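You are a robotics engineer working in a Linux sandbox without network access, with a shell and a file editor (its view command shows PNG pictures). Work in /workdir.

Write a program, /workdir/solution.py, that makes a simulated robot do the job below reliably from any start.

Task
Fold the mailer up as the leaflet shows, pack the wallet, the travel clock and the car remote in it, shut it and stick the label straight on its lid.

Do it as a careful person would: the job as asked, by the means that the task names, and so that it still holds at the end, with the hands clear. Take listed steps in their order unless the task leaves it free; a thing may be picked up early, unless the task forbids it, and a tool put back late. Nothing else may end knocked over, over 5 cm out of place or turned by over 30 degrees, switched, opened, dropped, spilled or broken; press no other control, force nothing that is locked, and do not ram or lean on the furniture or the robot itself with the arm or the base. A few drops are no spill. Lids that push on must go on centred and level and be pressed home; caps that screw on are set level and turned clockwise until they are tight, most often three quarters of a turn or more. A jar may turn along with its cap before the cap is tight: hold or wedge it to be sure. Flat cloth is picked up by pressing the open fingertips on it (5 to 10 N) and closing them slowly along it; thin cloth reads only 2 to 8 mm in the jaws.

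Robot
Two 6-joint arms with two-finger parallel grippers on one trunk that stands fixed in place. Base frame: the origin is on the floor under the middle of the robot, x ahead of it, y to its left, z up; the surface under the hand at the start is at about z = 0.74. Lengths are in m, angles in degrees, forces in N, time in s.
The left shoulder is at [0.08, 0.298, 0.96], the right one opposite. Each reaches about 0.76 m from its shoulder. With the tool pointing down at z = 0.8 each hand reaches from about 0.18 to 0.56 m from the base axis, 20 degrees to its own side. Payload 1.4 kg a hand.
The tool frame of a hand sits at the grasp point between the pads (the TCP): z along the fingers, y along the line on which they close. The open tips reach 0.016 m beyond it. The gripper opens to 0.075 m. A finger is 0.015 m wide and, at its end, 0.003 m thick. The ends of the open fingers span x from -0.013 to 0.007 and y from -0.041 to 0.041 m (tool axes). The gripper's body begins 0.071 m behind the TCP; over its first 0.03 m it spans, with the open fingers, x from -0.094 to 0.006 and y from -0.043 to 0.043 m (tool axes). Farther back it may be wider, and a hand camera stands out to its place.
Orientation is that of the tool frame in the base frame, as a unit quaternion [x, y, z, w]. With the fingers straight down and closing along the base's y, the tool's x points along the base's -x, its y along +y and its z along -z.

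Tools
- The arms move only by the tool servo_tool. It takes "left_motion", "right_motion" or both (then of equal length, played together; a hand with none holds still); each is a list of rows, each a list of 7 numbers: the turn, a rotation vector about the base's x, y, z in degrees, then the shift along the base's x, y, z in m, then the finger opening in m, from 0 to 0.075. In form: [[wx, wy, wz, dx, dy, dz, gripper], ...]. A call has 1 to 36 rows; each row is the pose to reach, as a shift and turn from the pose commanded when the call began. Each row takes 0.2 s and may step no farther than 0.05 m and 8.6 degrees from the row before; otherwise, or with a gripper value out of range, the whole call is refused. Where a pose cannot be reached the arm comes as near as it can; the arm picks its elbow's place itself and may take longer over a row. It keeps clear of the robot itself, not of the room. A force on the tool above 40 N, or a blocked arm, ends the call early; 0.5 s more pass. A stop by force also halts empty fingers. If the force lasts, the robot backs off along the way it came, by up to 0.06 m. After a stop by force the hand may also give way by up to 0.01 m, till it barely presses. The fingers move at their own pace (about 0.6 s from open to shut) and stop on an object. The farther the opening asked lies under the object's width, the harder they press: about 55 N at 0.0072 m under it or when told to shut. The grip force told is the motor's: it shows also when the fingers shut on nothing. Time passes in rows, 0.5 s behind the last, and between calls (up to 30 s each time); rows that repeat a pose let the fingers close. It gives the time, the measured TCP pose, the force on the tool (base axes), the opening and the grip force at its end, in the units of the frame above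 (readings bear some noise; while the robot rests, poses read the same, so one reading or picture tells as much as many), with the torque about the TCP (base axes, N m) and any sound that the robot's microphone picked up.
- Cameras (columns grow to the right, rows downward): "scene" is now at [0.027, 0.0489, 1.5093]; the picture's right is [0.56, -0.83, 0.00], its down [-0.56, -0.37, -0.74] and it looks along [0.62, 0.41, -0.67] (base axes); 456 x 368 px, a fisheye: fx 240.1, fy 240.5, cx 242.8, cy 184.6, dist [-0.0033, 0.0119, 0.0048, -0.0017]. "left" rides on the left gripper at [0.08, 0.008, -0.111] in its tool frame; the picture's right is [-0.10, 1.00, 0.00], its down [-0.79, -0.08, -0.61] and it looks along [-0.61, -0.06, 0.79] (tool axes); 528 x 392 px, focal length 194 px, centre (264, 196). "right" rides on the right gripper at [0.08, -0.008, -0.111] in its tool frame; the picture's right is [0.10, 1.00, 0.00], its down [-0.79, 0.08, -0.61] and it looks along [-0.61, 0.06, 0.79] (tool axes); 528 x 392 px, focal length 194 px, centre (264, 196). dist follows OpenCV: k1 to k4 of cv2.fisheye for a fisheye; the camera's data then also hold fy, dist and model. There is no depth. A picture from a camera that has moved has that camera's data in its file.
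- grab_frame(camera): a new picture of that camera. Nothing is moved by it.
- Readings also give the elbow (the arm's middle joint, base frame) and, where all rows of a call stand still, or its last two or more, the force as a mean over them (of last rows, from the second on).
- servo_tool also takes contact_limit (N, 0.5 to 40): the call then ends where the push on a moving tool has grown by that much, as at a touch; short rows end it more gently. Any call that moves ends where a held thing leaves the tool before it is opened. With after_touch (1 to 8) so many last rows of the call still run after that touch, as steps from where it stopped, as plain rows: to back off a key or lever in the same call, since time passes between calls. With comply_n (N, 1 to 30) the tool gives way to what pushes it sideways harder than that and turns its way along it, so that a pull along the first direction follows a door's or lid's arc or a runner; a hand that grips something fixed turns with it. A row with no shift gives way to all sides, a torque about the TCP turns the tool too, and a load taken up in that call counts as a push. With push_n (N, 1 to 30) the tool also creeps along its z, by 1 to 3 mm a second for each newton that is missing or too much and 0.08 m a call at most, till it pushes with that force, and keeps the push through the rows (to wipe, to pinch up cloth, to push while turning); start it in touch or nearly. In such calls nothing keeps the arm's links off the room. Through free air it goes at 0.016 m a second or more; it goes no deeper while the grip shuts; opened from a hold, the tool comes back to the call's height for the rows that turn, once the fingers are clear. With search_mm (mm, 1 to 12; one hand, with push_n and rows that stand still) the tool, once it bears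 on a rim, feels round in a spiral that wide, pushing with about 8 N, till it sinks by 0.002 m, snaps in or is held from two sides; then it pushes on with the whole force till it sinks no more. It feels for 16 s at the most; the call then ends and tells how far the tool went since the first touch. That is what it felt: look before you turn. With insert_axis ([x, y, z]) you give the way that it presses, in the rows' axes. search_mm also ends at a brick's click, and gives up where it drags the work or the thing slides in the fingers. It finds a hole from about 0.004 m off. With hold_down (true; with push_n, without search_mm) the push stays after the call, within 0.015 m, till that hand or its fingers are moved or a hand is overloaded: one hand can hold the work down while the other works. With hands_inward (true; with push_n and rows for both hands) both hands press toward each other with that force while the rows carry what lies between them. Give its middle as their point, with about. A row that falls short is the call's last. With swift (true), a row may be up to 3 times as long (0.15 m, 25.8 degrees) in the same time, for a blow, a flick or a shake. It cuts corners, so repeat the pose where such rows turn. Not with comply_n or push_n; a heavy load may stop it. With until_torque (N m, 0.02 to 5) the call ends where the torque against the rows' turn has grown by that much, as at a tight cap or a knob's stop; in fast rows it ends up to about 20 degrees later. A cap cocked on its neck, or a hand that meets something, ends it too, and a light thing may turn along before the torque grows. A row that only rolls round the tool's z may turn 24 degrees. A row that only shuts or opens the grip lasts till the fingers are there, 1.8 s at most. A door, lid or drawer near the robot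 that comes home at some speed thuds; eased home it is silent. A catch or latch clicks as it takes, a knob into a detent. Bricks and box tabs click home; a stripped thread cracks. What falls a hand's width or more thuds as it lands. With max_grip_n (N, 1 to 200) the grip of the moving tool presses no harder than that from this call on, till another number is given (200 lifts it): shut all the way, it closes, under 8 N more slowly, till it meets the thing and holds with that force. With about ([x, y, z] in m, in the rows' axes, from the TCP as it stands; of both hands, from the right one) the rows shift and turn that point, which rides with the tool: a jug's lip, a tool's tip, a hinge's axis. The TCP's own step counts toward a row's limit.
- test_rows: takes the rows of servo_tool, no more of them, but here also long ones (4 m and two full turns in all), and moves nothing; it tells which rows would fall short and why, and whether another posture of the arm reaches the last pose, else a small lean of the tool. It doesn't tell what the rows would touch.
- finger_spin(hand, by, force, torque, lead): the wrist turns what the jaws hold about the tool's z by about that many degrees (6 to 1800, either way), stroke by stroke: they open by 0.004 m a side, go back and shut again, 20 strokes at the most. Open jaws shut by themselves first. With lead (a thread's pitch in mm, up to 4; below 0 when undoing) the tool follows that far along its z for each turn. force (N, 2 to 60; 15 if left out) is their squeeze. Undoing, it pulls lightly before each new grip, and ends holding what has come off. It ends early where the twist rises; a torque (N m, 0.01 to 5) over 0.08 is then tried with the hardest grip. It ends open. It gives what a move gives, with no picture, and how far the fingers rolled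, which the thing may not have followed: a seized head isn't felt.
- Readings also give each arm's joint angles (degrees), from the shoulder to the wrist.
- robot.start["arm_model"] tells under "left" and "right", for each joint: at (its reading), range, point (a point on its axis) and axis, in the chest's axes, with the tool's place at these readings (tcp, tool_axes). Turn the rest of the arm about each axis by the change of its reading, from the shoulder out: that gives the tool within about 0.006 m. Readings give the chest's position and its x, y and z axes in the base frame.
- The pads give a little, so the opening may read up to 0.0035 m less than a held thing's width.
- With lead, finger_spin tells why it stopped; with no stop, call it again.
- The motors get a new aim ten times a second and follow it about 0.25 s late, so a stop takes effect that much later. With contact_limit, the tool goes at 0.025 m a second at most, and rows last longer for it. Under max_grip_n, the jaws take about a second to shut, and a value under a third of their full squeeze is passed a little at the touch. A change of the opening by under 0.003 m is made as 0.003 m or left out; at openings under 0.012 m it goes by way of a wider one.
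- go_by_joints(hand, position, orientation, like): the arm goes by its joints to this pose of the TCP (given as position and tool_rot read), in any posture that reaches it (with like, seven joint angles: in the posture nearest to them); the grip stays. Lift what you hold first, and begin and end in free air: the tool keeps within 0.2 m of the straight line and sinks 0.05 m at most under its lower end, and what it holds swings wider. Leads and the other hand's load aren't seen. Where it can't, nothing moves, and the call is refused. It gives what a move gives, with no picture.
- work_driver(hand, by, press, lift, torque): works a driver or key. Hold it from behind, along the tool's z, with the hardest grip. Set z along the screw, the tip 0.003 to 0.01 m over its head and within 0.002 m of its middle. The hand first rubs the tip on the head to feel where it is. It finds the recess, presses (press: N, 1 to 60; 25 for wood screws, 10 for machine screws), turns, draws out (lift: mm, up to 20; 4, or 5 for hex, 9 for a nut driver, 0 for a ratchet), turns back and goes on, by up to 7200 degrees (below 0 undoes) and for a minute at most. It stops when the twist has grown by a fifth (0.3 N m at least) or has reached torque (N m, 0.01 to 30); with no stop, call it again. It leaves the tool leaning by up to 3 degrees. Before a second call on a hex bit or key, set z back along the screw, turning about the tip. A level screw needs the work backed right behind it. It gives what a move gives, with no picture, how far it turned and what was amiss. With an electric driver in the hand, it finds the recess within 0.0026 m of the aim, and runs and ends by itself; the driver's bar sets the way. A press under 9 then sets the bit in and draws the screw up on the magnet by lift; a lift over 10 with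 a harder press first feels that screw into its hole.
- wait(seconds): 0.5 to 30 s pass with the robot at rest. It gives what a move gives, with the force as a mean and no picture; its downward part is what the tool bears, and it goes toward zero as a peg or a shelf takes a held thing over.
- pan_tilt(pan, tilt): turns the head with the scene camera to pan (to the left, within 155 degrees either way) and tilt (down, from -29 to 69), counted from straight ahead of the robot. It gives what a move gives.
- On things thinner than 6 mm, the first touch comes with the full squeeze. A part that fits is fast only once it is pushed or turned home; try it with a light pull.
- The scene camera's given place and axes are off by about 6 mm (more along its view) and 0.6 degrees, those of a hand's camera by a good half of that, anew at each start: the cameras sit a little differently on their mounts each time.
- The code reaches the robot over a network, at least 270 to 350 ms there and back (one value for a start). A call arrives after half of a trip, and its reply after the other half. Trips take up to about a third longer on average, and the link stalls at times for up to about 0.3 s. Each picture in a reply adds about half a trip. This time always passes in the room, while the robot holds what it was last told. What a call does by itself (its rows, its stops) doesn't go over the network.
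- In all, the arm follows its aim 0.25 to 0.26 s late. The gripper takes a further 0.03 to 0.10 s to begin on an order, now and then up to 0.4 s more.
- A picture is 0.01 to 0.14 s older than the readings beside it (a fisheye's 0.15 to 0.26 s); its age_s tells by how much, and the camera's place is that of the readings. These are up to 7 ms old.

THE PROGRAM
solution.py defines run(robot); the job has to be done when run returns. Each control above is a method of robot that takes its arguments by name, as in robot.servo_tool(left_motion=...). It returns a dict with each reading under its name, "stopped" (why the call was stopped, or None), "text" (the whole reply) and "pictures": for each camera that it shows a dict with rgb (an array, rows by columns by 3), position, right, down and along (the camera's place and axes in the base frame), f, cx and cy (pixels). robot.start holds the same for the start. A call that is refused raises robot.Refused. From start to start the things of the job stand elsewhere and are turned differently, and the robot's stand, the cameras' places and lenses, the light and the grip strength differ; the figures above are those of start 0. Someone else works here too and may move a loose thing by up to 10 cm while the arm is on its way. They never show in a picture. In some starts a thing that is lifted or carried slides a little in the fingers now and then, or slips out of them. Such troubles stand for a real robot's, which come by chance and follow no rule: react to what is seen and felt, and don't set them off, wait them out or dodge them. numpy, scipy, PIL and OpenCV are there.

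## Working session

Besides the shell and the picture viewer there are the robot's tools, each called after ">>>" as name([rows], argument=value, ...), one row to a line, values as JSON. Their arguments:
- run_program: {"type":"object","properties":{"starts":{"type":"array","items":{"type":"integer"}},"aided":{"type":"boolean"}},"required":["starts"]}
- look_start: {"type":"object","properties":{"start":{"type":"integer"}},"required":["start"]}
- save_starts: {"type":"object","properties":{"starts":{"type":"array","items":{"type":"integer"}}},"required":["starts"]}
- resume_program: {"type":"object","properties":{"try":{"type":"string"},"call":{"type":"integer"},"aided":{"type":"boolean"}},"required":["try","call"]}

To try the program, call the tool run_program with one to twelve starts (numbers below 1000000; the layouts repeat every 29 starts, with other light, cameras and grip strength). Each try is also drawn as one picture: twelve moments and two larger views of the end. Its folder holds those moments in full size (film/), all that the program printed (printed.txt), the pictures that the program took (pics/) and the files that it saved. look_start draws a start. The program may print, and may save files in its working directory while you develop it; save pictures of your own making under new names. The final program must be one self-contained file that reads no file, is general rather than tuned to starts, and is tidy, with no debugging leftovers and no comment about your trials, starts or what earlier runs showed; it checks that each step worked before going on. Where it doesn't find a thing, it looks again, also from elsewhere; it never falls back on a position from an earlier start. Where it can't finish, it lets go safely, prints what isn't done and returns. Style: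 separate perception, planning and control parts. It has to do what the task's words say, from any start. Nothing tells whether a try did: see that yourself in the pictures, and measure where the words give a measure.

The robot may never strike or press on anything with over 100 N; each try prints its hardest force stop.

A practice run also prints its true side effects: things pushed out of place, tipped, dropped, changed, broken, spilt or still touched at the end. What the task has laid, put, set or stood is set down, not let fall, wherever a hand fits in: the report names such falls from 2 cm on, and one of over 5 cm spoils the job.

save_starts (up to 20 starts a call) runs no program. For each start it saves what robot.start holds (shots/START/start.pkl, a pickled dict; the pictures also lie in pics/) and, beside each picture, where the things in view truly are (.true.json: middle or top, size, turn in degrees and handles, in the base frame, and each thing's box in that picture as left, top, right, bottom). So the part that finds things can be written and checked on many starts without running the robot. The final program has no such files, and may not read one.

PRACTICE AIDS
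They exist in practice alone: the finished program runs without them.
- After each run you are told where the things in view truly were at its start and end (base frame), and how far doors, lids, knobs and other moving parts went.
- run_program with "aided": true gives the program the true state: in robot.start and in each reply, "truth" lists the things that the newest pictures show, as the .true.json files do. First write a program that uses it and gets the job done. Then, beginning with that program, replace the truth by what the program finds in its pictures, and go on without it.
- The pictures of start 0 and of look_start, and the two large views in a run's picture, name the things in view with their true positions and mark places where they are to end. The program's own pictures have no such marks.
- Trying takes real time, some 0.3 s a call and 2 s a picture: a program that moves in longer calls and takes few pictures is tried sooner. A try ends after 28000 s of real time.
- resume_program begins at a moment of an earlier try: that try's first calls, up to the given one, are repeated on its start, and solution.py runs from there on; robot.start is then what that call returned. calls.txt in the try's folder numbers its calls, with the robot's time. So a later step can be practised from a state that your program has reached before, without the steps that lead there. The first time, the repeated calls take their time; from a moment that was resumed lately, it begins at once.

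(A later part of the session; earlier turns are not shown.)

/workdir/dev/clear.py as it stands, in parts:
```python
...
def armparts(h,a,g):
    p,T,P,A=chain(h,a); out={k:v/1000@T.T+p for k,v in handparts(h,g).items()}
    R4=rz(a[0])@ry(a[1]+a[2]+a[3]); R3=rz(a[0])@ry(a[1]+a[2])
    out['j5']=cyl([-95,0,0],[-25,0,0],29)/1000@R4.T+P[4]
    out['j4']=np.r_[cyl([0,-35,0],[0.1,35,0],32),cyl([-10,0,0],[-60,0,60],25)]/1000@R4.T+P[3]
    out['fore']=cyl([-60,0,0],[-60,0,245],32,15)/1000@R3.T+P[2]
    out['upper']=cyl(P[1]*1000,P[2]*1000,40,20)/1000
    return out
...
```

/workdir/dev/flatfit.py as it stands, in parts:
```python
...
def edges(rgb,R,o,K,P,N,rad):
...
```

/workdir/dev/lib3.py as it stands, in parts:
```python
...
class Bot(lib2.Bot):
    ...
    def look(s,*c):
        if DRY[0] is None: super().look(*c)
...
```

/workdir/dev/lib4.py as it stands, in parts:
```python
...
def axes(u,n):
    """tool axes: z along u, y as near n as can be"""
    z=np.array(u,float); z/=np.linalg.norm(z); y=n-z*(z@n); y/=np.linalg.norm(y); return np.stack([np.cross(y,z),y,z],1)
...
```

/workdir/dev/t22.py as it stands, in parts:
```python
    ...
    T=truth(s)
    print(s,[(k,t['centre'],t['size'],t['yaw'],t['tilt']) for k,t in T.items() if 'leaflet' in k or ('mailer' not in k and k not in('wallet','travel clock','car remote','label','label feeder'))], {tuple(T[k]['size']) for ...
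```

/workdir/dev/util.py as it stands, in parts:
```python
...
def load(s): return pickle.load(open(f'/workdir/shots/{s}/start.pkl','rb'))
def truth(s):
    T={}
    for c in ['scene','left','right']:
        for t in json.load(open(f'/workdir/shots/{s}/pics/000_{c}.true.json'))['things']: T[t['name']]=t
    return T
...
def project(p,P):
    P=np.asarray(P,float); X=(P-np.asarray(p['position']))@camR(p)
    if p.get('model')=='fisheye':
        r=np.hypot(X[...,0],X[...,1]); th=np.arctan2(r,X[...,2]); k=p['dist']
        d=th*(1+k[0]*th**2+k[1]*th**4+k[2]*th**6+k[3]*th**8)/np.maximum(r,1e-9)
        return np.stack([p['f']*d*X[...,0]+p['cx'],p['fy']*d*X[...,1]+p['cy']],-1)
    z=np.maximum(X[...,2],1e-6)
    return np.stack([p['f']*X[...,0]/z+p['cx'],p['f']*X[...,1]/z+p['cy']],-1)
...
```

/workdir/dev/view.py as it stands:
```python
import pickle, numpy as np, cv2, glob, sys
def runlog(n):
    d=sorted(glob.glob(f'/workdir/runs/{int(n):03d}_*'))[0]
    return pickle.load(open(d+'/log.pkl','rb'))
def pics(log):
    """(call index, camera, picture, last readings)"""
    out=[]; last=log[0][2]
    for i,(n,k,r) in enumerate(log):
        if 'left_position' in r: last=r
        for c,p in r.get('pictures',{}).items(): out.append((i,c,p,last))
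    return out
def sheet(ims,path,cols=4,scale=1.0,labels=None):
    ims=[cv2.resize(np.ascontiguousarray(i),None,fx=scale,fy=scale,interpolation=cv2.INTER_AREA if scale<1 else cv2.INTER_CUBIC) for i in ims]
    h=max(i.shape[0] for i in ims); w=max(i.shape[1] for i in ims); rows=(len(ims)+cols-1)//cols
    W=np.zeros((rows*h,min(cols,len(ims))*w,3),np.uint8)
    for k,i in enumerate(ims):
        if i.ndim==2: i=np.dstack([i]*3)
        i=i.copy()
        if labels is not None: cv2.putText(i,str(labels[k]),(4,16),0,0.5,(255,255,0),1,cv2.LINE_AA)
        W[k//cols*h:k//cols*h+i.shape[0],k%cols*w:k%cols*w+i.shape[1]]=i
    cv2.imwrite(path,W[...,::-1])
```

View /workdir/v/a.png

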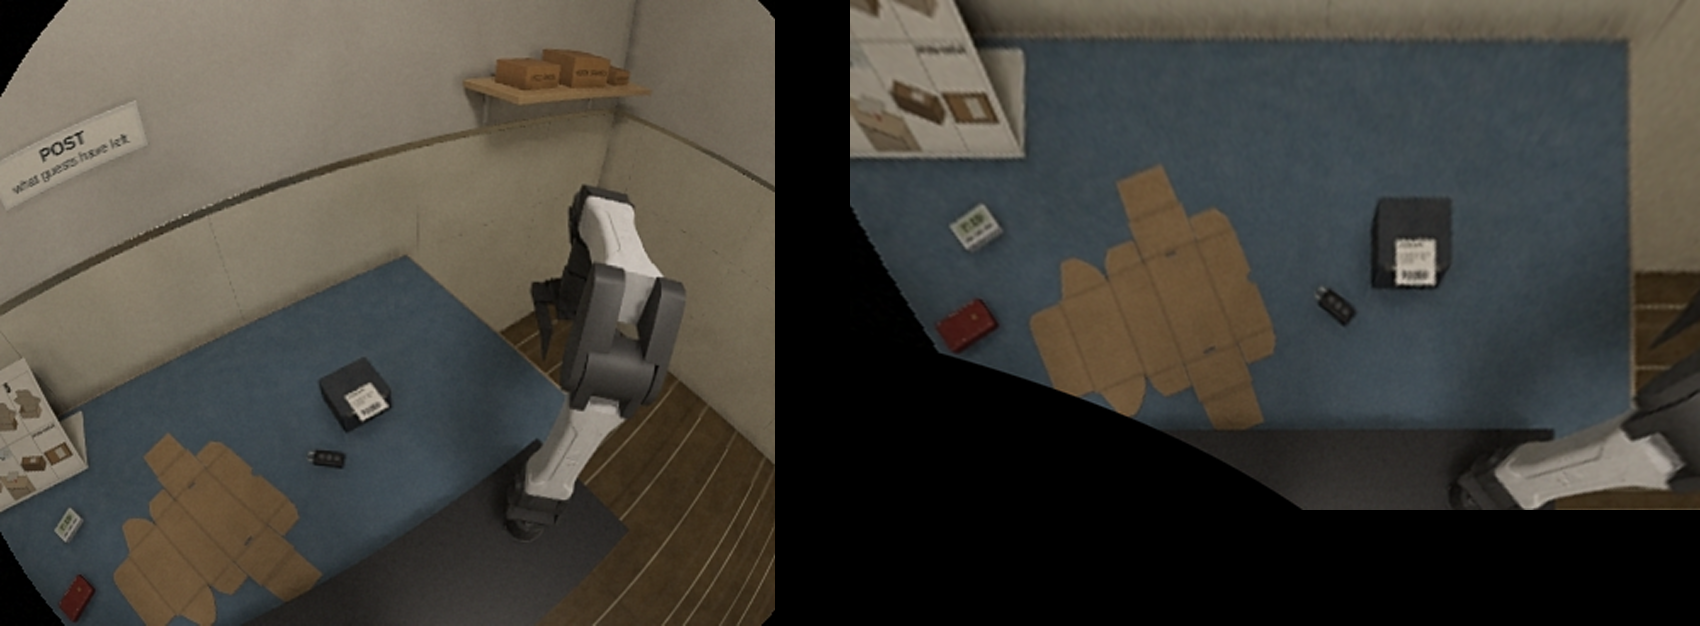

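```bash
cd /workdir; cat > dev/t23.py <<'E'
import sys; sys.path.insert(0,'/workdir/dev')
from util import *
from view import *
ims=[load(s)['pictures']['scene']['rgb'] for s in range(0,29,3)]
ims+=[runlog(60)[0][2]['pictures']['scene']['rgb'],cv2.imread('shots/0/pics/000_scene.png')[...,::-1]]
sheet(ims,'v/a.png',4,0.7)
for i in (ims[0],ims[-2],ims[-1]): print(i.dtype,i.shape,i[200,330],i[180,300])
E
python3 dev/t23.py 2>&1 | grep -v Warn
```

```text
uint8 (368, 456, 3) [81 79 72] [107  99  81]
uint8 (368, 456, 3) [81 79 72] [107  99  81]
uint8 (368, 456, 3) [81 79 72] [107  99  81]
```

View /workdir/v/a.png

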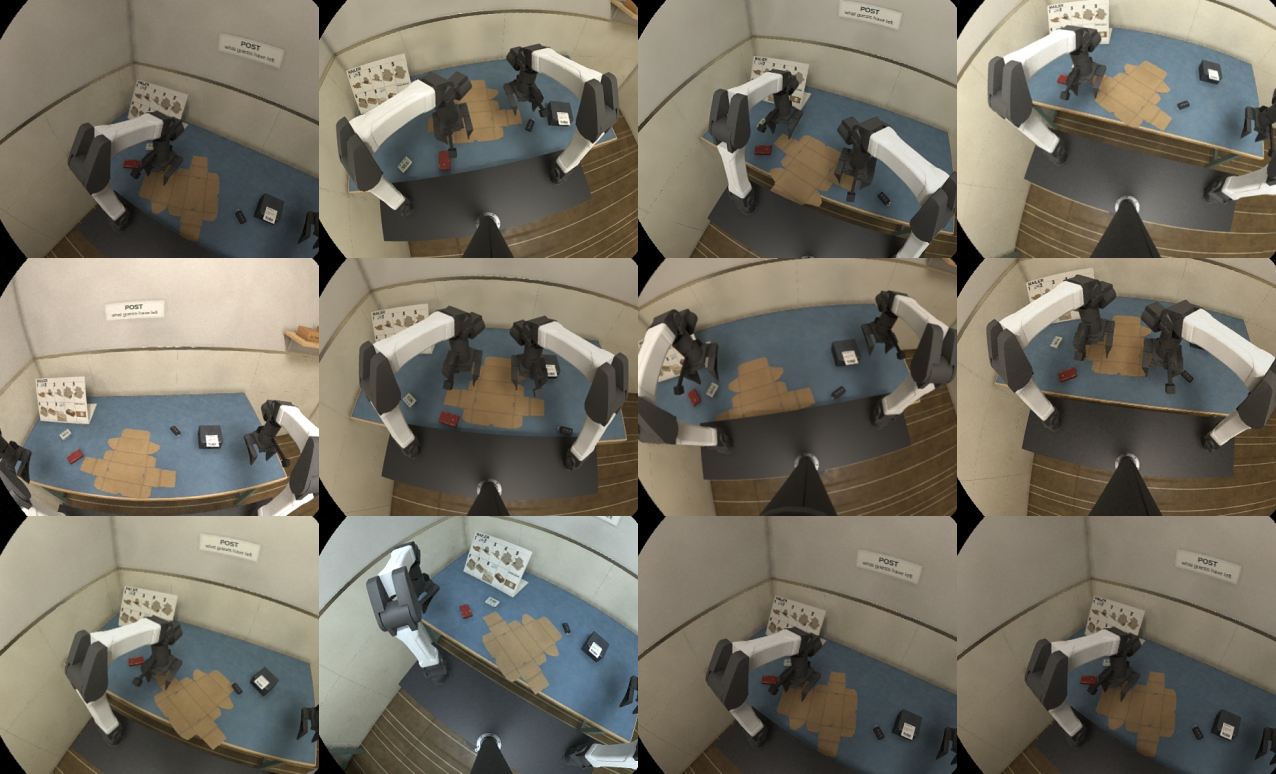

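```bash
cd /workdir; cat > dev/t23.py <<'E'
import sys; sys.path.insert(0,'/workdir/dev')
from util import *
from view import *
np.set_printoptions(suppress=True,precision=2,linewidth=200)
rows=[]
for s in range(29):
    T=truth(s); S=load(s)
    for c in ('scene','left','right'):
        p=S['pictures'][c]; f=cv2.GaussianBlur(p['rgb'].astype(np.float32),(0,0),1)+5
        F=np.dstack([np.log(f[...,0]/f[...,2]),np.log(f[...,0]/f[...,1]),np.log(f.mean(2))]); w=F[...,0]; ok=f.mean(2)>35
        t=np.percentile(w[ok],4); m=ok&(abs(w-t)<0.1); tab=np.median(F[m],0); m=ok&(abs(w-tab[0])<0.15)
        k=(w>tab[0]+0.62)&(F[...,1]-tab[1]<0.6)&(F[...,2]>tab[2]-0.3)
        rows.append([s,'slr'.index(c[0]),*tab[:2],np.exp(tab[2]),m.mean(),*F[m].std(0),*(np.median(F[k],0)-tab)])
rows=np.array(rows)
for c in range(3): r=rows[rows[:,1]==c][:,2:]; print(c,np.nanmin(r,0),'\n ',np.nanmedian(r,0),'\n ',np.nanmax(r,0))
# things
for name,z in (('wallet',.756),('travel clock',.756),('car remote',.756),('label',.815),('label feeder',.815)):
    out=[]
    for s in range(29):
        T=truth(s); S=load(s)
        if name not in T: continue
        for c in ('left','right'):
            p=S['pictures'][c]; f=cv2.GaussianBlur(p['rgb'].astype(np.float32),(0,0),0.7)+5
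            F=np.dstack([np.log(f[...,0]/f[...,2]),np.log(f[...,0]/f[...,1]),np.log(f.mean(2))]); w=F[...,0]; ok=f.mean(2)>35
            t=np.percentile(w[ok],4); m=ok&(abs(w-t)<0.1); tab=np.median(F[m],0)
            u=project(p,[*T[name]['centre'][:2],z]).astype(int)
            if 20<u[0]<500 and 20<u[1]<220: out.append(np.median(F[u[1]-5:u[1]+6,u[0]-5:u[0]+6].reshape(-1,3),0)-tab)
    out=np.array(out); print(name,len(out),*np.percentile(out,[10,50,90],0))
E
python3 dev/t23.py 2>&1 | grep -v Warn
```

```text
0 [-0.43 -0.26 71.37  0.11  0.03  0.02  0.11  0.73  0.34 -0.16] 
  [ -0.21  -0.14 103.14   0.15   0.03   0.02   0.14   0.77   0.35   0.07] 
  [ -0.09  -0.07 138.37   0.19   0.04   0.02   0.2    0.8    0.37   0.2 ]
1 [-0.35 -0.23 91.53  0.17  0.02  0.01  0.13  0.7   0.32  0.01] 
  [ -0.2   -0.14 124.39   0.37   0.03   0.02   0.16   0.75   0.34   0.16] 
  [ -0.1   -0.08 152.32   0.49   0.04   0.02   0.28   0.78   0.36   0.26]
2 [-0.36 -0.22 94.86  0.17  0.02  0.01  0.12  0.7   0.32 -0.05] 
  [ -0.23  -0.16 132.9    0.37   0.03   0.02   0.17   0.74   0.34   0.12] 
  [ -0.11  -0.1  172.4    0.51   0.03   0.02   0.26   0.78   0.36   0.17]
wallet 33 [ 0.18  0.14 -0.64] [ 1.12  0.9  -0.43] [ 1.15  0.93 -0.27]
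travel clock 24 [ 0.15  0.08 -0.31] [0.34 0.13 0.17] [0.41 0.17 0.35]
car remote 31 [-0.02 -0.01 -0.82] [ 0.29  0.17 -0.54] [ 0.33  0.19 -0.  ]
label 12 [ 0.24  0.16 -0.87] [0.35 0.19 0.44] [0.38 0.2  0.73]
label feeder 6 [ 0.2   0.13 -0.58] [ 0.22  0.14 -0.46] [ 0.27  0.16 -0.39]
```

```bash
mkdir -p /workdir/src; cd /workdir/src; cat > 1_model.py <<'E'
"""Folds the mailer, packs the wallet, the clock and the remote in it, shuts it and sticks the label on its lid.

Lengths are in mm, angles in degrees and forces in N. The world frame is the base frame raised to the table top, and
a pose on the table is (x, y, yaw). The mailer's own frame lies under the middle of its base, with x along its length
to the right and y toward the lid.

The parts of this file: models, perception, planning, control and the job itself.
"""
import copy
import itertools
import re
from collections import namedtuple

import cv2
import numpy as np
from scipy.ndimage import map_coordinates
from scipy.optimize import least_squares
from scipy.sparse.csgraph import dijkstra
from scipy.spatial.distance import cdist
from scipy.spatial.transform import Rotation

X, Y, Z = 0, 1, 2
RIGHT, LEFT = 1, -1
SIDES = (RIGHT, LEFT)
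NAME = {RIGHT: 'right', LEFT: 'left'}
TABLE_TOP = np.array([0., 0., 740.])


class Trouble(Exception):
    """A step did not work."""


# ======================================================================================================================
# Models
# ======================================================================================================================

def rot(axis, angle):
    """Rotation matrices about a coordinate axis."""
    cos, sin = cs(angle)
    i, j = (axis + 1) % 3, (axis + 2) % 3
    R = np.zeros(np.shape(angle) + (3, 3))
    R[..., axis, axis] = 1
    R[..., i, i] = R[..., j, j] = cos
    R[..., j, i], R[..., i, j] = sin, -sin
    return R


def cs(angle):
    return np.array([np.cos(np.radians(angle)), np.sin(np.radians(angle))])


def bearing(x, y):
    return np.degrees(np.arctan2(y, x))


def wrap(angle, period=360):
    return (angle + period / 2) % period - period / 2


def ramp(x, xs, ys):
    return float(np.interp(x, xs, ys))


def unit(v):
    return v / (np.linalg.norm(v, axis=-1, keepdims=True) + 1e-12)


def rotation(vector):
    return Rotation.from_rotvec(np.radians(vector)).as_matrix()


def turn_between(start, end):
    """The rotation vector that takes one set of axes to another."""
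    return np.degrees(Rotation.from_matrix(end @ np.swapaxes(start, -1, -2)).as_rotvec())


def apply(R, v):
    return (R @ np.asarray(v, float)[..., None])[..., 0]


def frame(pose):
    """Axes and origin of poses on the table."""
    pose = np.asarray(pose, float)
    return rot(Z, pose[..., 2]), pose * [1, 1, 0]


def to_world(pose, points):
    R, t = frame(pose)
    return np.asarray(points, float) @ np.swapaxes(R, -1, -2) + (t if t.ndim == 1 else t[..., None, :])


def to_local(pose, points):
    R, t = frame(pose)
    return (np.asarray(points, float) - t) @ R


class Arm:
    """One arm's kinematics. The errors are the joints' offsets and the camera's and the shoulder's turn and shift."""

    JOINTS = (((0, 0, 0), Z), ((20, 0, 0), Y), ((0, 0, 264), Y), ((-60, 0, 245), Y), ((0, 0, 74), X), ((0, 0, 0), Z))
    TOOL = np.array([44.3, 0, 166.2])
    LOW, HIGH = np.array([-148, -88, 2, -88, -88, -118]), np.array([148, 118, 175, 88, 88, 118])
    WEIGHTS = 9.81 * np.array([1.47, 0.98, 0.47, 0.4, 0.7])
    SAG = np.array([0, 0.05, 0.05, 0.48, 1.1, 1.1])            # degrees per N m, beyond the motors' readings
    GIVE = SAG + np.degrees(1 / np.array([80, 80, 80, 16, 11.5, 11]))
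    CAMERA_TURN = {LEFT: (-28.47, -31.35, 91.76), RIGHT: (-30.6, -27.71, 81.09)}

    # The body as spheres (x, y, z, radius): of one finger, of the hand and of the links by their number.
    FINGER = np.array([(0, 1, 9, 8), (-6, 2, -3, 11), (-2, 4, -20, 12), (-19, 4, -20, 13), (-2, 7, -38, 14),
                       (-22, 7, -38, 14), (-42, 7, -41, 14), (-4, 12, -53, 16), (-30, 12, -53, 16),
                       (-58, 12, -53, 16), (-84, 12, -54, 15)], float)
    HAND = np.array([(x, y, -73, 19) for x in (-80, -55, -30, -5) for y in (-28, 0, 28)]
                    + [(-44, 0, z, 31) for z in (-100, -125, -150, -175)] + [(-82, 0, -96, 18), (83, 0, -116, 24)]
                    + [(x, 0, -116, 10) for x in (0, 16, 32, 48)], float)
    LINKS = {1: np.array([(0, 0, z, 45) for z in range(44, 265, 55)], float),
             2: np.array([(-60, 0, z, 36) for z in range(0, 246, 35)], float),
             3: np.array([(0, -15, 0, 38), (0, 15, 0, 38), (-35, 0, 30, 28), (-35, 0, 74, 32), (-58, 0, 74, 32),
                          (-80, 0, 74, 32)], float)}

    def __init__(self, side, errors=np.zeros(18)):
        self.offsets = errors[:6]
        self.camera_axes = rotation(errors[6:9]) @ rotation(self.CAMERA_TURN[side])
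        self.camera_place = [80, -8 * side, -111] + errors[9:12]
        self.base_axes = rotation(errors[12:15])
        self.base = [60, -300 * side, 220] + errors[15:]

    def links(self, q):
        """Axes and origin of each link, and last of the tool."""
        R, p, links = self.base_axes, self.base + np.zeros(q.shape[:-1] + (3,)), []
        for j, (offset, axis) in enumerate(self.JOINTS):
            p = p + apply(R, offset)
            R = R @ rot(axis, q[..., j])
            links.append((R, p))
        return links + [(R, p + apply(R, self.TOOL))]

    def tool(self, q):
        return self.links(q)[-1]

    def camera(self, q):
        R, p = self.tool(q)
        return R @ self.camera_axes, p + apply(R, self.camera_place)

    def solve(self, R, p):
        """Joint angles for poses of the tool, and by how much the arm falls short of being stretched out."""
        wrist = (p - apply(R, self.TOOL) - self.base) @ self.base_axes
        swing = bearing(wrist[..., 0], wrist[..., 1])
        M = rot(Z, -swing) @ self.base_axes.T @ R
        pitch = bearing(M[..., 2, 2], M[..., 0, 2]) % 360
        ahead = np.hypot(wrist[..., 0], wrist[..., 1]) - 20 - 74 * cs(pitch)[1]
        up = wrist[..., 2] - 74 * cs(pitch)[0]
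        upper, fore, span = 264, np.hypot(60, 245), np.hypot(ahead, up)
        bend = np.degrees(np.arccos(np.clip((span ** 2 - upper ** 2 - fore ** 2) / (2 * upper * fore), -1, 1)))
        shoulder = bearing(up, ahead) - bearing(upper + fore * cs(bend)[0], fore * cs(bend)[1])
        elbow = bend + bearing(245, 60)
        side_bend = -np.degrees(np.arcsin(np.clip(M[..., 1, 2], -1, 1)))
        roll = bearing(M[..., 1, 1], M[..., 1, 0])
        return np.stack([swing, shoulder, elbow, pitch - shoulder - elbow, side_bend, roll], -1), upper + fore - span

    def slack(self, q):
        """How far the joints are from their ends."""
        return np.minimum(q - self.LOW, self.HIGH - q).min(-1)

    def torques(self, links, point, force, torque=0):
        """The joints' torques (N m) that go with a force at a point of the last link, and a torque on it."""
        return np.stack([((np.cross(point - p, force) / 1000 + torque) * R[..., axis]).sum(-1)
                         for (R, p), (_, axis) in zip(links, self.JOINTS)], -1)

    def sag(self, q):
        """How far the arm's weight bends the links."""
        links = self.links(q)
        p = [origin for _, origin in links]
        middles = [(p[1] + p[2]) / 2, (p[2] + p[3]) / 2, (p[3] + p[4]) / 2, p[4], p[4] + apply(links[5][0], (5, 0, 80))]
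        return self.SAG * sum(self.torques(links, middle, (0, 0, -weight)) * (np.arange(6) <= j + 1)
                              for j, (middle, weight) in enumerate(zip(middles, self.WEIGHTS)))

    def from_motors(self, motors):
        return motors + self.offsets + self.sag(motors)

    def to_motors(self, q):
        return q - self.offsets - self.sag(q - self.offsets)

    def spheres(self, q, grip, load=np.zeros((0, 4))):
        """Middles and radii of the spheres that cover the arm and what it holds."""
        links = self.links(q)
        finger = self.FINGER + [0, grip / 2, 0, 0]
        groups = [(links[j], balls) for j, balls in self.LINKS.items()]
        groups.append((links[-1], np.vstack([self.HAND, finger, finger * [1, -1, 1, 1], load])))
        middles = [balls[:, :3] @ np.swapaxes(R, -1, -2) + p[..., None, :] for (R, p), balls in groups]
        return np.concatenate(middles, -2), np.concatenate([balls[:, 3] for _, balls in groups])


class Solid:
    """A convex prism with points along its edges. A shape is a list of (solid, axes, origin)."""

    def __init__(self, outline, bottom, top, spacing=5):
        count = len(outline)
        self.outline = np.array(outline, float)
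        self.corners = np.array([(x, y, z) for z in (top, bottom) for x, y in outline], float)
        low, high = self.corners.min(0), self.corners.max(0)
        self.middle, self.half = (low + high) / 2, (high - low) / 2
        ends = [(base + i, base + (i + 1) % count) for base in (0, count) for i in range(count)]
        ends += [(i, i + count) for i in range(count) if top - bottom > 2 * spacing]
        self.starts, finishes = self.corners[np.array(ends).T]
        self.tangents = unit(finishes - self.starts)
        counts = (np.linalg.norm(finishes - self.starts, axis=1) / spacing).astype(int)
        self.edge_of = np.repeat(np.arange(len(ends)), counts)
        along = np.concatenate([(np.arange(n) + 0.5) / max(n, 1) for n in counts])[:, None]
        self.points = self.starts[self.edge_of] * (1 - along) + finishes[self.edge_of] * along

    def distance(self, points):
        """Signed distance of points in the solid's frame from the box around it."""
        beyond = np.abs(points - self.middle) - self.half
        return np.linalg.norm(np.maximum(beyond, 0), axis=-1) + np.minimum(beyond.max(-1), 0)


def rectangle(x0, x1, y0, y1):
    return [(x0, y0), (x1, y0), (x1, y1), (x0, y1)]


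def block(length, width, height, bottom=0, spacing=5):
    return Solid(rectangle(-length / 2, length / 2, -width / 2, width / 2), bottom, bottom + height, spacing)


def moved(shape, R, t):
    return [(solid, R @ axes, R @ origin + t) for solid, axes, origin in shape]


def alone(solid, axes=np.eye(3), origin=(0, 0, 0)):
    return [(solid, axes, np.array(origin, float))]


def corners_of(shape):
    return np.concatenate([solid.corners @ R.T + t for solid, R, t in shape])


Panel = namedtuple('Panel', 'parent hinge axis sense solid')
BOARD = 3


def part(side, name):
    return f'{NAME[side]} {name}'


def mailer_panels():
    """The panels of the flat blank, each after the one on which it hinges."""
    def panel(parent, hinge, axis, sense, outline):
        return Panel(parent, np.array([*hinge, BOARD / 2]), axis, sense, Solid(outline, 0, BOARD))

    tuck = [(83, 215), (83, 260), (77, 274.5), (63, 280.5)]
    ear = np.array([(95, 52.5), (140.6, 57), (140.6, 102.5), (115.6, 117.2), (95, 118.7)])
    wing = np.array([(87, 123), (110, 128.2), (130.3, 142.2), (149.6, 163.5), (149.6, 186.9), (87, 209)])
    inner = np.array([(176, -46.6), (246.2, -43.6), (246.2, 43.6), (176, 46.6)])
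    panels = {'base': panel(None, (0, 0), X, 0, rectangle(-98, 98, -49, 49)),
              'front': panel('base', (0, -49), X, -1, rectangle(-95, 95, -120.7, -49)),
              'back': panel('base', (0, 49), X, 1, rectangle(-95, 95, 49, 120)),
              'lid': panel('back', (0, 120), X, 1, rectangle(-87, 87, 120, 215)),
              'tuck': panel('lid', (0, 215), X, 1, tuck + [(-x, y) for x, y in tuck[::-1]])}
    for side in SIDES:
        for name, parent, x, outline in (('front ear', 'front', 95, ear * [1, -1]),
                                         ('back ear', 'back', 95, ear),
                                         ('wing', 'lid', 87, wing),
                                         ('outer', 'base', 98, np.array(rectangle(98, 170, -50.9, 50.9))),
                                         ('top', part(side, 'outer'), 170, np.array(rectangle(170, 176, -47, 47))),
                                         ('inner', part(side, 'top'), 176, inner)):
            panels[part(side, name)] = panel(parent, (side * x, 0), Y, -side, outline * [side, 1])
    return panels


PANELS = mailer_panels()


def panel_frames(folds):
    frames = {'base': (np.eye(3), np.zeros(3))}
    for name, panel in PANELS.items():
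        if panel.parent:
            R, t = frames[panel.parent]
            fold = rot(panel.axis, panel.sense * folds.get(name, 0))
            frames[name] = R @ fold, R @ (panel.hinge - fold @ panel.hinge) + t
    return frames


def mailer_shape(folds):
    return [(PANELS[name].solid, R, t) for name, (R, t) in panel_frames(folds).items()]


ITEM_SIZES = {'remote': (78, 34, 16), 'clock': (72, 50, 16), 'wallet': (92, 56, 16)}
FEEDER_HEIGHT = 75
SHAPES = {**{name: alone(block(*size, spacing=3)) for name, size in ITEM_SIZES.items()},
          'feeder': alone(block(120, 118, FEEDER_HEIGHT), origin=(0, 48, 0)),
          'label': alone(block(62, 70, 0.3, FEEDER_HEIGHT, spacing=2)),
          'leaflet': alone(Solid(rectangle(-212, 212, 0, 300), -3, 0, 10), rot(X, 60))
          + alone(Solid(rectangle(-212, 212, 0, 185), 0, 3, 10))}
TRUNK = alone(Solid(rectangle(-150, 160, -450, 450), 60, 150, 500)) + alone(block(70, 70, 700, 150, 500))


class World:
    """What is known of the things: the table's outline, their poses and the mailer's folds."""

    def __init__(self):
        self.table = np.array(rectangle(150, 900, -750, 750), float)
        self.poses = {}
        self.folds = {name: 0. for name in PANELS if name != 'base'}

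    def shape(self, name, pose=None):
        shape = mailer_shape(self.folds) if name == 'mailer' else SHAPES[name]
        return moved(shape, *frame(self.poses[name] if pose is None else pose))

    def furniture(self):
        """What is to stay untouched: the trunk, the room beyond the table's far sides, the feeder and the leaflet."""
        (_, right), (far, left) = self.table.min(0), self.table.max(0)
        wall = block(2000, 2000, 1000, spacing=2000)
        walls = [(wall, np.eye(3), np.array([x, y, 0.])) for x, y in ((far + 1020, 0), (0, left + 1020), (0, right - 1020))]
        return TRUNK + walls + sum((self.shape(name) for name in ('feeder', 'label', 'leaflet') if name in self.poses), [])

    def obstacles(self, but=()):
        loose = [name for name in ('mailer', *ITEM_SIZES) if name in self.poses and name not in but]
        return self.furniture() + sum((self.shape(name) for name in loose), [])

    def inside_table(self, points):
        """How far points lie within the table's outline."""
        along = unit(np.roll(self.table, -1, 0) - self.table)
        inward = along[:, ::-1] * [-1, 1]
        inward *= np.sign(((self.table.mean(0) - self.table) * inward).sum(1))[:, None]
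        return (np.asarray(points)[..., :2] @ inward.T - (self.table * inward).sum(1)).min(-1)
E
cd /workdir; cat > dev/t24.py <<'E'
import sys; sys.path.insert(0,'/workdir/dev')
exec(open('/workdir/src/1_model.py').read())
import kin, lib0, clear
rng=np.random.default_rng(0); e=rng.normal(size=18)
for side,h in ((1,'right'),(-1,'left')):
    A=Arm(side,e); B=lib0.Arm(h); B.x=e; m=np.array([10,20,100,50,20,30.])
    R,p=A.camera(A.from_motors(m)); R2,p2=B.cam(np.radians(m)); print(abs(R-R2).max(),p+TABLE_TOP-p2*1000, A.solve(*A.tool(m))[0], A.to_motors(A.from_motors(m))-m)
    c,r=Arm(side).spheres(m,30); 
    for k,P in clear.armparts(h,np.radians(m),0.03).items(): print(k,round((cdist(P*1000-TABLE_TOP,c)-r).min(1).max(),1),end='; ')
    print(len(r))
E
python3 dev/t24.py
```

```text
0.00036289449669002494 [0.003 0.032 0.008] [ 10.  20. 100.  50.  20.  30.] [ 0.    -0.001  0.002  0.009 -0.002 -0.   ]
f+ 5.3; f- 5.3; rail 5.3; motor 4.9; cam 2.7; j5 0.6; j4 7.7; fore 0.5; upper 14.5; 63
0.0003340979260022803 [0.002 0.034 0.014] [ 10.  20. 100.  50.  20.  30.] [ 0.    -0.001  0.002  0.009 -0.002 -0.   ]
f+ 5.3; f- 5.3; rail 5.3; motor 4.9; cam 2.7; j5 0.6; j4 7.7; fore 0.5; upper 14.5; 63
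```

```bash
cd /workdir/src; cat > 2_perception.py <<'E'


# ======================================================================================================================
# Perception
# ======================================================================================================================

class Picture:
    """A picture with its camera's place and its pixels sorted by colour, measured against the table's own."""

    def __init__(self, shot, axes, origin, arms, tint=None):
        self.axes, self.origin = axes, origin
        self.focal = np.array([shot['f'], shot.get('fy', shot['f'])])
        self.fisheye = shot['dist'] if shot.get('model') == 'fisheye' else None
        self.centre = np.array([shot['cx'], shot['cy']]) - 0.5
        self.rgb = cv2.GaussianBlur(np.asarray(shot['rgb'], np.float32), (0, 0), 0.7)
        log = np.log(self.rgb + 5)
        warm, red, light = log[..., 0] - log[..., 2], log[..., 0] - log[..., 1], log.mean(2)
        if tint is None:
            lit = light > np.log(35)
            bluest = lit & (np.abs(warm - np.percentile(warm[lit], 4)) < 0.1)
            tint = np.median(warm[bluest]), np.median(red[bluest])
        self.tint = tint
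        warm, red = warm - tint[0], red - tint[1]
        table = warm < 0.14
        light = light - np.median(light[table & (light > np.log(35))] if table.mean() > 0.03 else light)
        table &= light > -0.9
        card = (warm > 0.55) & (red < 0.62)
        seen = ~self.hidden_by(*arms)
        grey = seen & ~table & (warm < 0.55)
        self.layers = {'table': table, 'card': card, 'ground': table | card, 'thing': seen & ~table & ~card,
                       'red': seen & (red > 0.62), 'pale': grey & (light > -0.15), 'dark': grey & (light < -0.25),
                       'white': grey & (light > 0.1)}
        self.layers['not white'] = ~self.layers['white'] & (light < 0.35) & seen

    def project(self, points):
        local = (points - self.origin) @ self.axes
        if self.fisheye is None:
            return self.centre + self.focal * local[..., :2] / np.maximum(local[..., 2:], 5)
        off = np.linalg.norm(local[..., :2], axis=-1, keepdims=True) + 1e-9
        angle = np.arctan2(off, local[..., 2:])
        bent = angle * np.polyval([*self.fisheye[::-1], 1], angle ** 2)
        return self.centre + self.focal * local[..., :2] * bent / off

    def paint(self, clouds):
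        """The mask of the pixels that convex clouds of points cover."""
        mask = np.zeros(self.rgb.shape[:2], np.uint8)
        for cloud in clouds:
            cloud = cloud[(cloud - self.origin) @ self.axes[:, 2] > 15]
            if len(cloud) > 2:
                cv2.fillConvexPoly(mask, cv2.convexHull((16 * self.project(cloud)).astype(np.int32)), 1, shift=4)
        return mask > 0

    def cover(self, shape):
        return self.paint(np.vstack([solid.corners, solid.points[::3]]) @ R.T + t for solid, R, t in shape)

    def hidden_by(self, middles, radii):
        apart = np.linalg.norm(middles - self.origin, axis=1) > radii + 35
        ball = unit(np.array([v for v in itertools.product((-1, 0, 1), repeat=3) if any(v)], float))
        return self.paint(middles[apart, None] + (radii[apart, None, None] + 3) * ball)

    def read(self, mask, pixels):
        """A mask's values at pixels; False outside the picture."""
        u, v = np.moveaxis(np.round(pixels).astype(int), -1, 0)
        height, width = mask.shape
        return (u >= 0) & (u < width) & (v >= 0) & (v < height) & mask[v.clip(0, height - 1), u.clip(0, width - 1)]

    def silhouette(self, shape):
        """The points on a shape's outline in this picture: their solid, place in it, pixel and outward normal."""
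        found = []
        for number, (solid, R, t) in enumerate(shape):
            eye = (self.origin - t) @ R
            across = unit(np.cross(solid.starts - eye, solid.tangents))
            heights = (solid.corners - eye) @ across.T
            sense = (heights.max(0) < 0.01).astype(int) - (heights.min(0) > -0.01)
            chosen = sense[solid.edge_of] != 0
            edges, local = solid.edge_of[chosen], solid.points[chosen]
            found.append((np.full(len(edges), number), local, local @ R.T + t, solid.tangents[edges] @ R.T,
                          (sense[:, None] * across)[edges] @ R.T))
        owners, local, points, tangents, outward = map(np.concatenate, zip(*found))
        pixels = self.project(points)
        normals = unit(self.project(points + 0.2 * tangents) - pixels)[:, ::-1] * [1, -1]
        normals *= np.sign(((self.project(points + 0.2 * outward) - pixels) * normals).sum(1, keepdims=True))
        clear = ~self.cover(shape)
        free = self.read(clear, pixels + 2.2 * normals) & self.read(clear, pixels + 4 * normals)
        free &= (points - self.origin) @ self.axes[:, 2] > 30
        return owners[free], local[free], pixels[free], normals[free]

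    def find_edges(self, pixels, normals, radius, inside, outside):
        """Where along each normal one layer gives way to another: whether it does, and how many pixels out."""
        steps = np.arange(-radius - 3, radius + 3.1, 0.5)
        track = pixels[:, None] + steps[:, None] * normals[:, None]
        colours = np.stack([map_coordinates(self.rgb[..., c], [track[..., 1], track[..., 0]], order=1)
                            for c in range(3)], -1)
        change = np.linalg.norm(colours[:, 7:-3] - colours[:, 3:-7], axis=-1)
        peak = (change[:, 1:-1] >= change[:, :-2]) & (change[:, 1:-1] >= change[:, 2:])
        valid = self.read(self.layers[inside], track[:, 1:-11]) & self.read(self.layers[outside], track[:, 11:-1])
        strength = change[:, 1:-1] * peak * valid / (1 + (steps[6:-6] / (2 * radius)) ** 2)
        best, rows = strength.argmax(1), np.arange(len(pixels))
        before, at, after = (change[rows, best + k] for k in range(3))
        fine = np.clip(0.25 * (before - after) / np.minimum(before - 2 * at + after, -1e-6), -0.25, 0.25)
        return strength[rows, best] > 8, steps[6:-6][best] + fine

    def shadow(self, points):
        """Where on the table's plane the camera sees points."""
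        return (self.origin + (points - self.origin) * self.origin[2] / (self.origin[2] - points[:, 2:]))[:, :2]


PLAN_STEP = 4


def plan_grid(middle, half):
    xs, ys = (m + PLAN_STEP * np.arange(-(h // PLAN_STEP), h // PLAN_STEP + 1) for m, h in zip(middle, half))
    return np.stack(np.meshgrid(xs, ys, 0., indexing='ij'), -1)[:, :, 0]


def find_table(picture):
    """The rectangle round the table's colour."""
    grid = plan_grid((600, 0), (480, 950))
    blue = picture.read(picture.layers['table'], picture.project(grid)).astype(np.uint8)
    _, patches, stats, _ = cv2.connectedComponentsWithStats(cv2.morphologyEx(blue, cv2.MORPH_OPEN, np.ones((7, 7))))
    if len(stats) < 2:
        raise Trouble('the table is not in view')
    large = 1 + np.flatnonzero(stats[1:, cv2.CC_STAT_AREA] > 0.1 * stats[1:, cv2.CC_STAT_AREA].max())
    return cv2.boxPoints(cv2.minAreaRect(grid[np.isin(patches, large)][:, :2].astype(np.float32))).astype(float)


def match(picture, world, shape, look, guess, reach, yaws):
    """The pose near a guess at which a shape's shadow best covers its colour and is ringed by the ground's."""
    shadows = [[picture.shadow(corners_of([one])) for one in moved(shape, *frame([*guess[:2], yaw]))] for yaw in yaws]
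    cloud = np.concatenate(sum(shadows, []))
    middle, half = (cloud.max(0) + cloud.min(0)) / 2, np.ptp(cloud, axis=0) / 2 + 24
    grid, patch = plan_grid(middle, half + reach), plan_grid(middle, half)
    pixels, on_table = picture.project(grid), world.inside_table(grid) > 0
    colour, ground = (np.float32(picture.read(picture.layers[name], pixels) & on_table) for name in (look.colour, look.ground))
    best = (-np.inf, None)
    for yaw, shadow in zip(yaws, shadows):
        mask = np.zeros(patch.shape[:2], np.uint8)
        for points in shadow:
            cells = 16 * (points - patch[0, 0, :2])[:, ::-1] / PLAN_STEP
            cv2.fillConvexPoly(mask, cv2.convexHull(cells.astype(np.int32)), 1, shift=4)
        ring = cv2.dilate(mask, np.ones((9, 9))) - mask
        scores = cv2.matchTemplate(colour - ground, np.float32(mask / mask.sum() - ring / ring.sum()) / 4, cv2.TM_CCORR)
        scores += cv2.matchTemplate(colour, np.float32(mask / mask.sum()) / 4, cv2.TM_CCORR)
        scores += cv2.matchTemplate(ground, np.float32(ring / ring.sum()) / 4, cv2.TM_CCORR)
        cell = np.unravel_index(scores.argmax(), scores.shape)
        if scores[cell] > best[0]:
            shift = PLAN_STEP * (cell - (np.array(scores.shape) - 1) / 2)
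            best = scores[cell], np.array([*(guess[:2] + shift * (1 - corners_of(shape)[:, 2].mean() / picture.origin[2])), yaw])
    return best[1], best[0] / 1.5


Fit = namedtuple('Fit', 'values covariance count share')


def fit(pictures, shape_of, start, spread, inside, outside, radii):
    """The values near a start for which a shape's outline lies on the edges in the pictures."""
    start = np.array(start, float)
    values, prior, nudge = start.copy(), np.diag(1 / np.square(spread, dtype=float)), 0.05
    for radius in radii:
        shape = shape_of(values)
        nudged = [[np.array(column) for column in list(zip(*shape_of(values + nudge * e)))[1:]] for e in np.eye(len(start))]
        slopes, gaps, expected = [np.zeros((0, len(start)))], [np.zeros(0)], 0
        for picture in pictures:
            owners, local, pixels, normals = picture.silhouette(shape)
            if not len(owners):
                continue
            found, gap = picture.find_edges(pixels, normals, radius, inside, outside)
            shifts = [((picture.project(apply(R[owners], local) + t[owners]) - pixels) * normals).sum(1) for R, t in nudged]
            slopes.append(np.stack(shifts, 1)[found] / nudge)
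            gaps.append(gap[found])
            expected += (picture.read(picture.layers[inside], pixels - 3 * normals)
                         | picture.read(picture.layers[outside], pixels - 3 * normals)).sum()
        slopes, gaps, step = np.concatenate(slopes), np.concatenate(gaps), np.zeros(len(start))
        for scale in radius * np.array([1, 0.5, 0.3, 0.2, 0.2]):
            weights = 1 / (1 + ((gaps - slopes @ step) / scale) ** 2)
            information = slopes.T @ (weights[:, None] * slopes) + prior
            step = np.linalg.solve(information, slopes.T @ (weights * gaps) + prior @ (start - values))
        values += step
    count = int((np.abs(gaps - slopes @ step) < 1.5).sum())
    return Fit(values, np.linalg.inv(information), count, count / max(expected, 1))
E
cd /workdir; cat > dev/ld.py <<'E'
import sys,glob,pickle,time; sys.path.insert(0,'/workdir/dev')
for _f in sorted(glob.glob('/workdir/src/[0-9]*.py')): exec(compile(open(_f).read(),_f,'exec'))
np.set_printoptions(suppress=True,precision=2,linewidth=200)
from view import sheet, runlog, pics
from util import camR, truth, load
def overlay(p,shape,scale=2,col=(255,255,0),im=None):
    if im is None: im=cv2.resize(np.clip(p.rgb,0,255).astype(np.uint8),None,fx=scale,fy=scale,interpolation=cv2.INTER_CUBIC)
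    o,l,u,n=p.silhouette(shape)
    for a in u: cv2.circle(im,tuple((((a+.5)*scale-.5)*8).astype(int)),5,col,-1,cv2.LINE_AA,3)
    return im
NOARMS=(np.zeros((0,3)),np.zeros(0))
E
cat > dev/t25.py <<'E'
exec(open('/workdir/dev/ld.py').read())
L=runlog(5); arms=pickle.load(open('runs/005_start11/cal.pkl','rb'))
box=np.array([388,4,-81.]); blank=moved(mailer_shape({}),*frame(box)); ims=[]
def mot(side,r):
    q=r[NAME[side]+'_joint angles']; a=np.array([side*q[0],q[1],q[3],q[4],side*(q[5]-90),side*q[6]])
    return (a+Arm(side).solve(Rotation.from_quat(r[NAME[side]+'_tool_rot']).as_matrix(),np.array(r[NAME[side]+'_position'])*1000-TABLE_TOP)[0])/2
for i,c,p,r in pics(L)[3:]:
    if c=='scene': continue
    side=1 if c=='right' else -1; A=Arm(side,arms[0][c].x); R,o=A.camera(A.from_motors(mot(side,r)))
    t=time.time(); P=Picture(p,R,o,A.spheres(A.from_motors(mot(side,r)),75)); t1=time.time()
    def sh(x): T=rotation(x[:3]).T; return moved(blank,T,o-T@(o+x[3:]))
    f=fit([P],sh,np.zeros(6),[5,5,5,20,20,20],'card','table',(14,8,4,3))
    ow,l,u,n=P.silhouette(sh(f.values)); g,gap=P.find_edges(u,n,3,'card','table')
    print(i,c,p['f'],f.values,np.sqrt(np.diag(f.covariance)),f.count,round(f.share,2),'top %.2f %.2f bottom %.2f %.2f'%(np.median(gap[g&(l[:,2]>1)]),gap[g&(l[:,2]>1)].std(),np.median(gap[g&(l[:,2]<1)]),gap[g&(l[:,2]<1)].std()),round(t1-t,2),round(time.time()-t1,2))
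    ims.append(overlay(P,sh(f.values)))
sheet([ims[1],ims[6]],'v/a.png',2,1)
E
python3 dev/t25.py
```

```text
6 left 194.4 [-0.228 -0.058 -0.131  0.115  1.482 -1.245] [0.124 0.11  0.08  0.724 0.506 0.759] 212 0.91 top -0.04 0.19 bottom -0.09 0.65 0.01 0.02
8 left 194.4 [ 0.026 -0.151 -0.128 -1.762  0.885 -0.964] [0.113 0.1   0.106 0.483 1.202 0.715] 288 0.94 top 0.01 0.24 bottom -0.55 1.03 0.02 0.02
10 left 194.4 [ 0.049 -0.003 -0.2    0.515 -0.488 -0.08 ] [0.241 0.185 0.08  1.33  1.328 1.01 ] 178 0.91 top -0.01 0.31 bottom 0.02 0.11 0.02 0.02
12 left 194.4 [ 0.016 -0.018 -0.162  0.513  0.266 -0.079] [0.158 0.15  0.071 0.83  1.171 0.7  ] 229 0.94 top -0.01 0.16 bottom -0.40 0.34 0.02 0.02
17 right 194.4 [ 0.244  0.13  -0.051  0.221 -1.847 -0.946] [0.168 0.098 0.075 0.58  0.749 1.073] 210 0.95 top -0.02 0.17 bottom -0.34 0.62 0.01 0.02
19 right 194.4 [ 0.053 -0.173 -0.331 -1.893  0.259 -1.368] [0.111 0.099 0.104 0.409 1.174 0.701] 290 0.89 top -0.01 0.27 bottom -0.28 1.02 0.01 0.03
21 right 194.4 [-0.04  -0.021 -0.173 -0.583  0.396  0.076] [0.25  0.148 0.086 1.125 1.398 1.106] 198 0.95 top -0.00 0.15 bottom nan nan 0.01 0.02
23 right 194.4 [-0.013 -0.103 -0.209 -0.184  0.353 -0.411] [0.233 0.167 0.104 0.926 1.801 0.85 ] 198 0.9 top -0.02 0.15 bottom -0.28 0.23 0.01 0.02
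28 left 194.4 [-0.053  0.06  -0.123  0.729  0.195  0.441] [0.205 0.226 0.275 2.649 1.292 1.538] 162 0.97 top -0.01 0.18 bottom nan nan 0.01 0.02
30 left 194.4 [-0.     0.125 -0.148  1.092 -0.265  0.743] [0.203 0.225 0.272 2.631 1.283 1.526] 160 0.96 top -0.01 0.19 bottom nan nan 0.02 0.02
32 left 194.4 [-0.013  0.138 -0.181  0.771 -0.194  0.483] [0.203 0.224 0.271 2.615 1.285 1.525] 161 0.96 top -0.02 0.15 bottom nan nan 0.01 0.02
34 left 194.4 [ 0.039  0.145 -0.22   1.213  0.012  0.867] [0.203 0.225 0.273 2.63  1.294 1.524] 162 0.97 top -0.01 0.19 bottom nan nan 0.01 0.02
36 left 194.4 [ 0.016  0.099 -0.225  1.394 -0.009  0.956] [0.204 0.224 0.272 2.623 1.268 1.528] 163 0.98 top -0.02 0.20 bottom 0.27 0.00 0.01 0.02
38 left 194.4 [-0.003  0.085 -0.191  1.008 -0.037  0.771] [0.201 0.221 0.268 2.582 1.271 1.503] 165 0.98 top -0.01 0.21 bottom -0.15 0.00 0.01 0.02
40 left 194.4 [ 0.009  0.045 -0.175  1.193 -0.067  0.912] [0.202 0.222 0.269 2.597 1.262 1.509] 164 0.98 top -0.02 0.18 bottom 0.09 0.00 0.01 0.02
41 right 194.4 [-0.143 -0.067 -0.413 -0.77  -2.815 -0.635] [0.078 0.144 0.042 0.588 0.432 0.361] 178 0.9 top -0.03 0.19 bottom -0.37 0.84 0.01 0.02
numpy/_core/fromnumeric.py:3860: RuntimeWarning: Mean of empty slice.
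  return _methods._mean(a, axis=axis, dtype=dtype,
numpy/_core/_methods.py:144: RuntimeWarning: invalid value encountered in scalar divide
  ret = ret.dtype.type(ret / rcount)
numpy/_core/_methods.py:222: RuntimeWarning: Degrees of freedom <= 0 for slice
  ret = _var(a, axis=axis, dtype=dtype, out=out, ddof=ddof,
numpy/_core/_methods.py:180: RuntimeWarning: invalid value encountered in divide
  arrmean = um.true_divide(arrmean, div, out=arrmean,
numpy/_core/_methods.py:214: RuntimeWarning: invalid value encountered in scalar divide
  ret = ret.dtype.type(ret / rcount)
```

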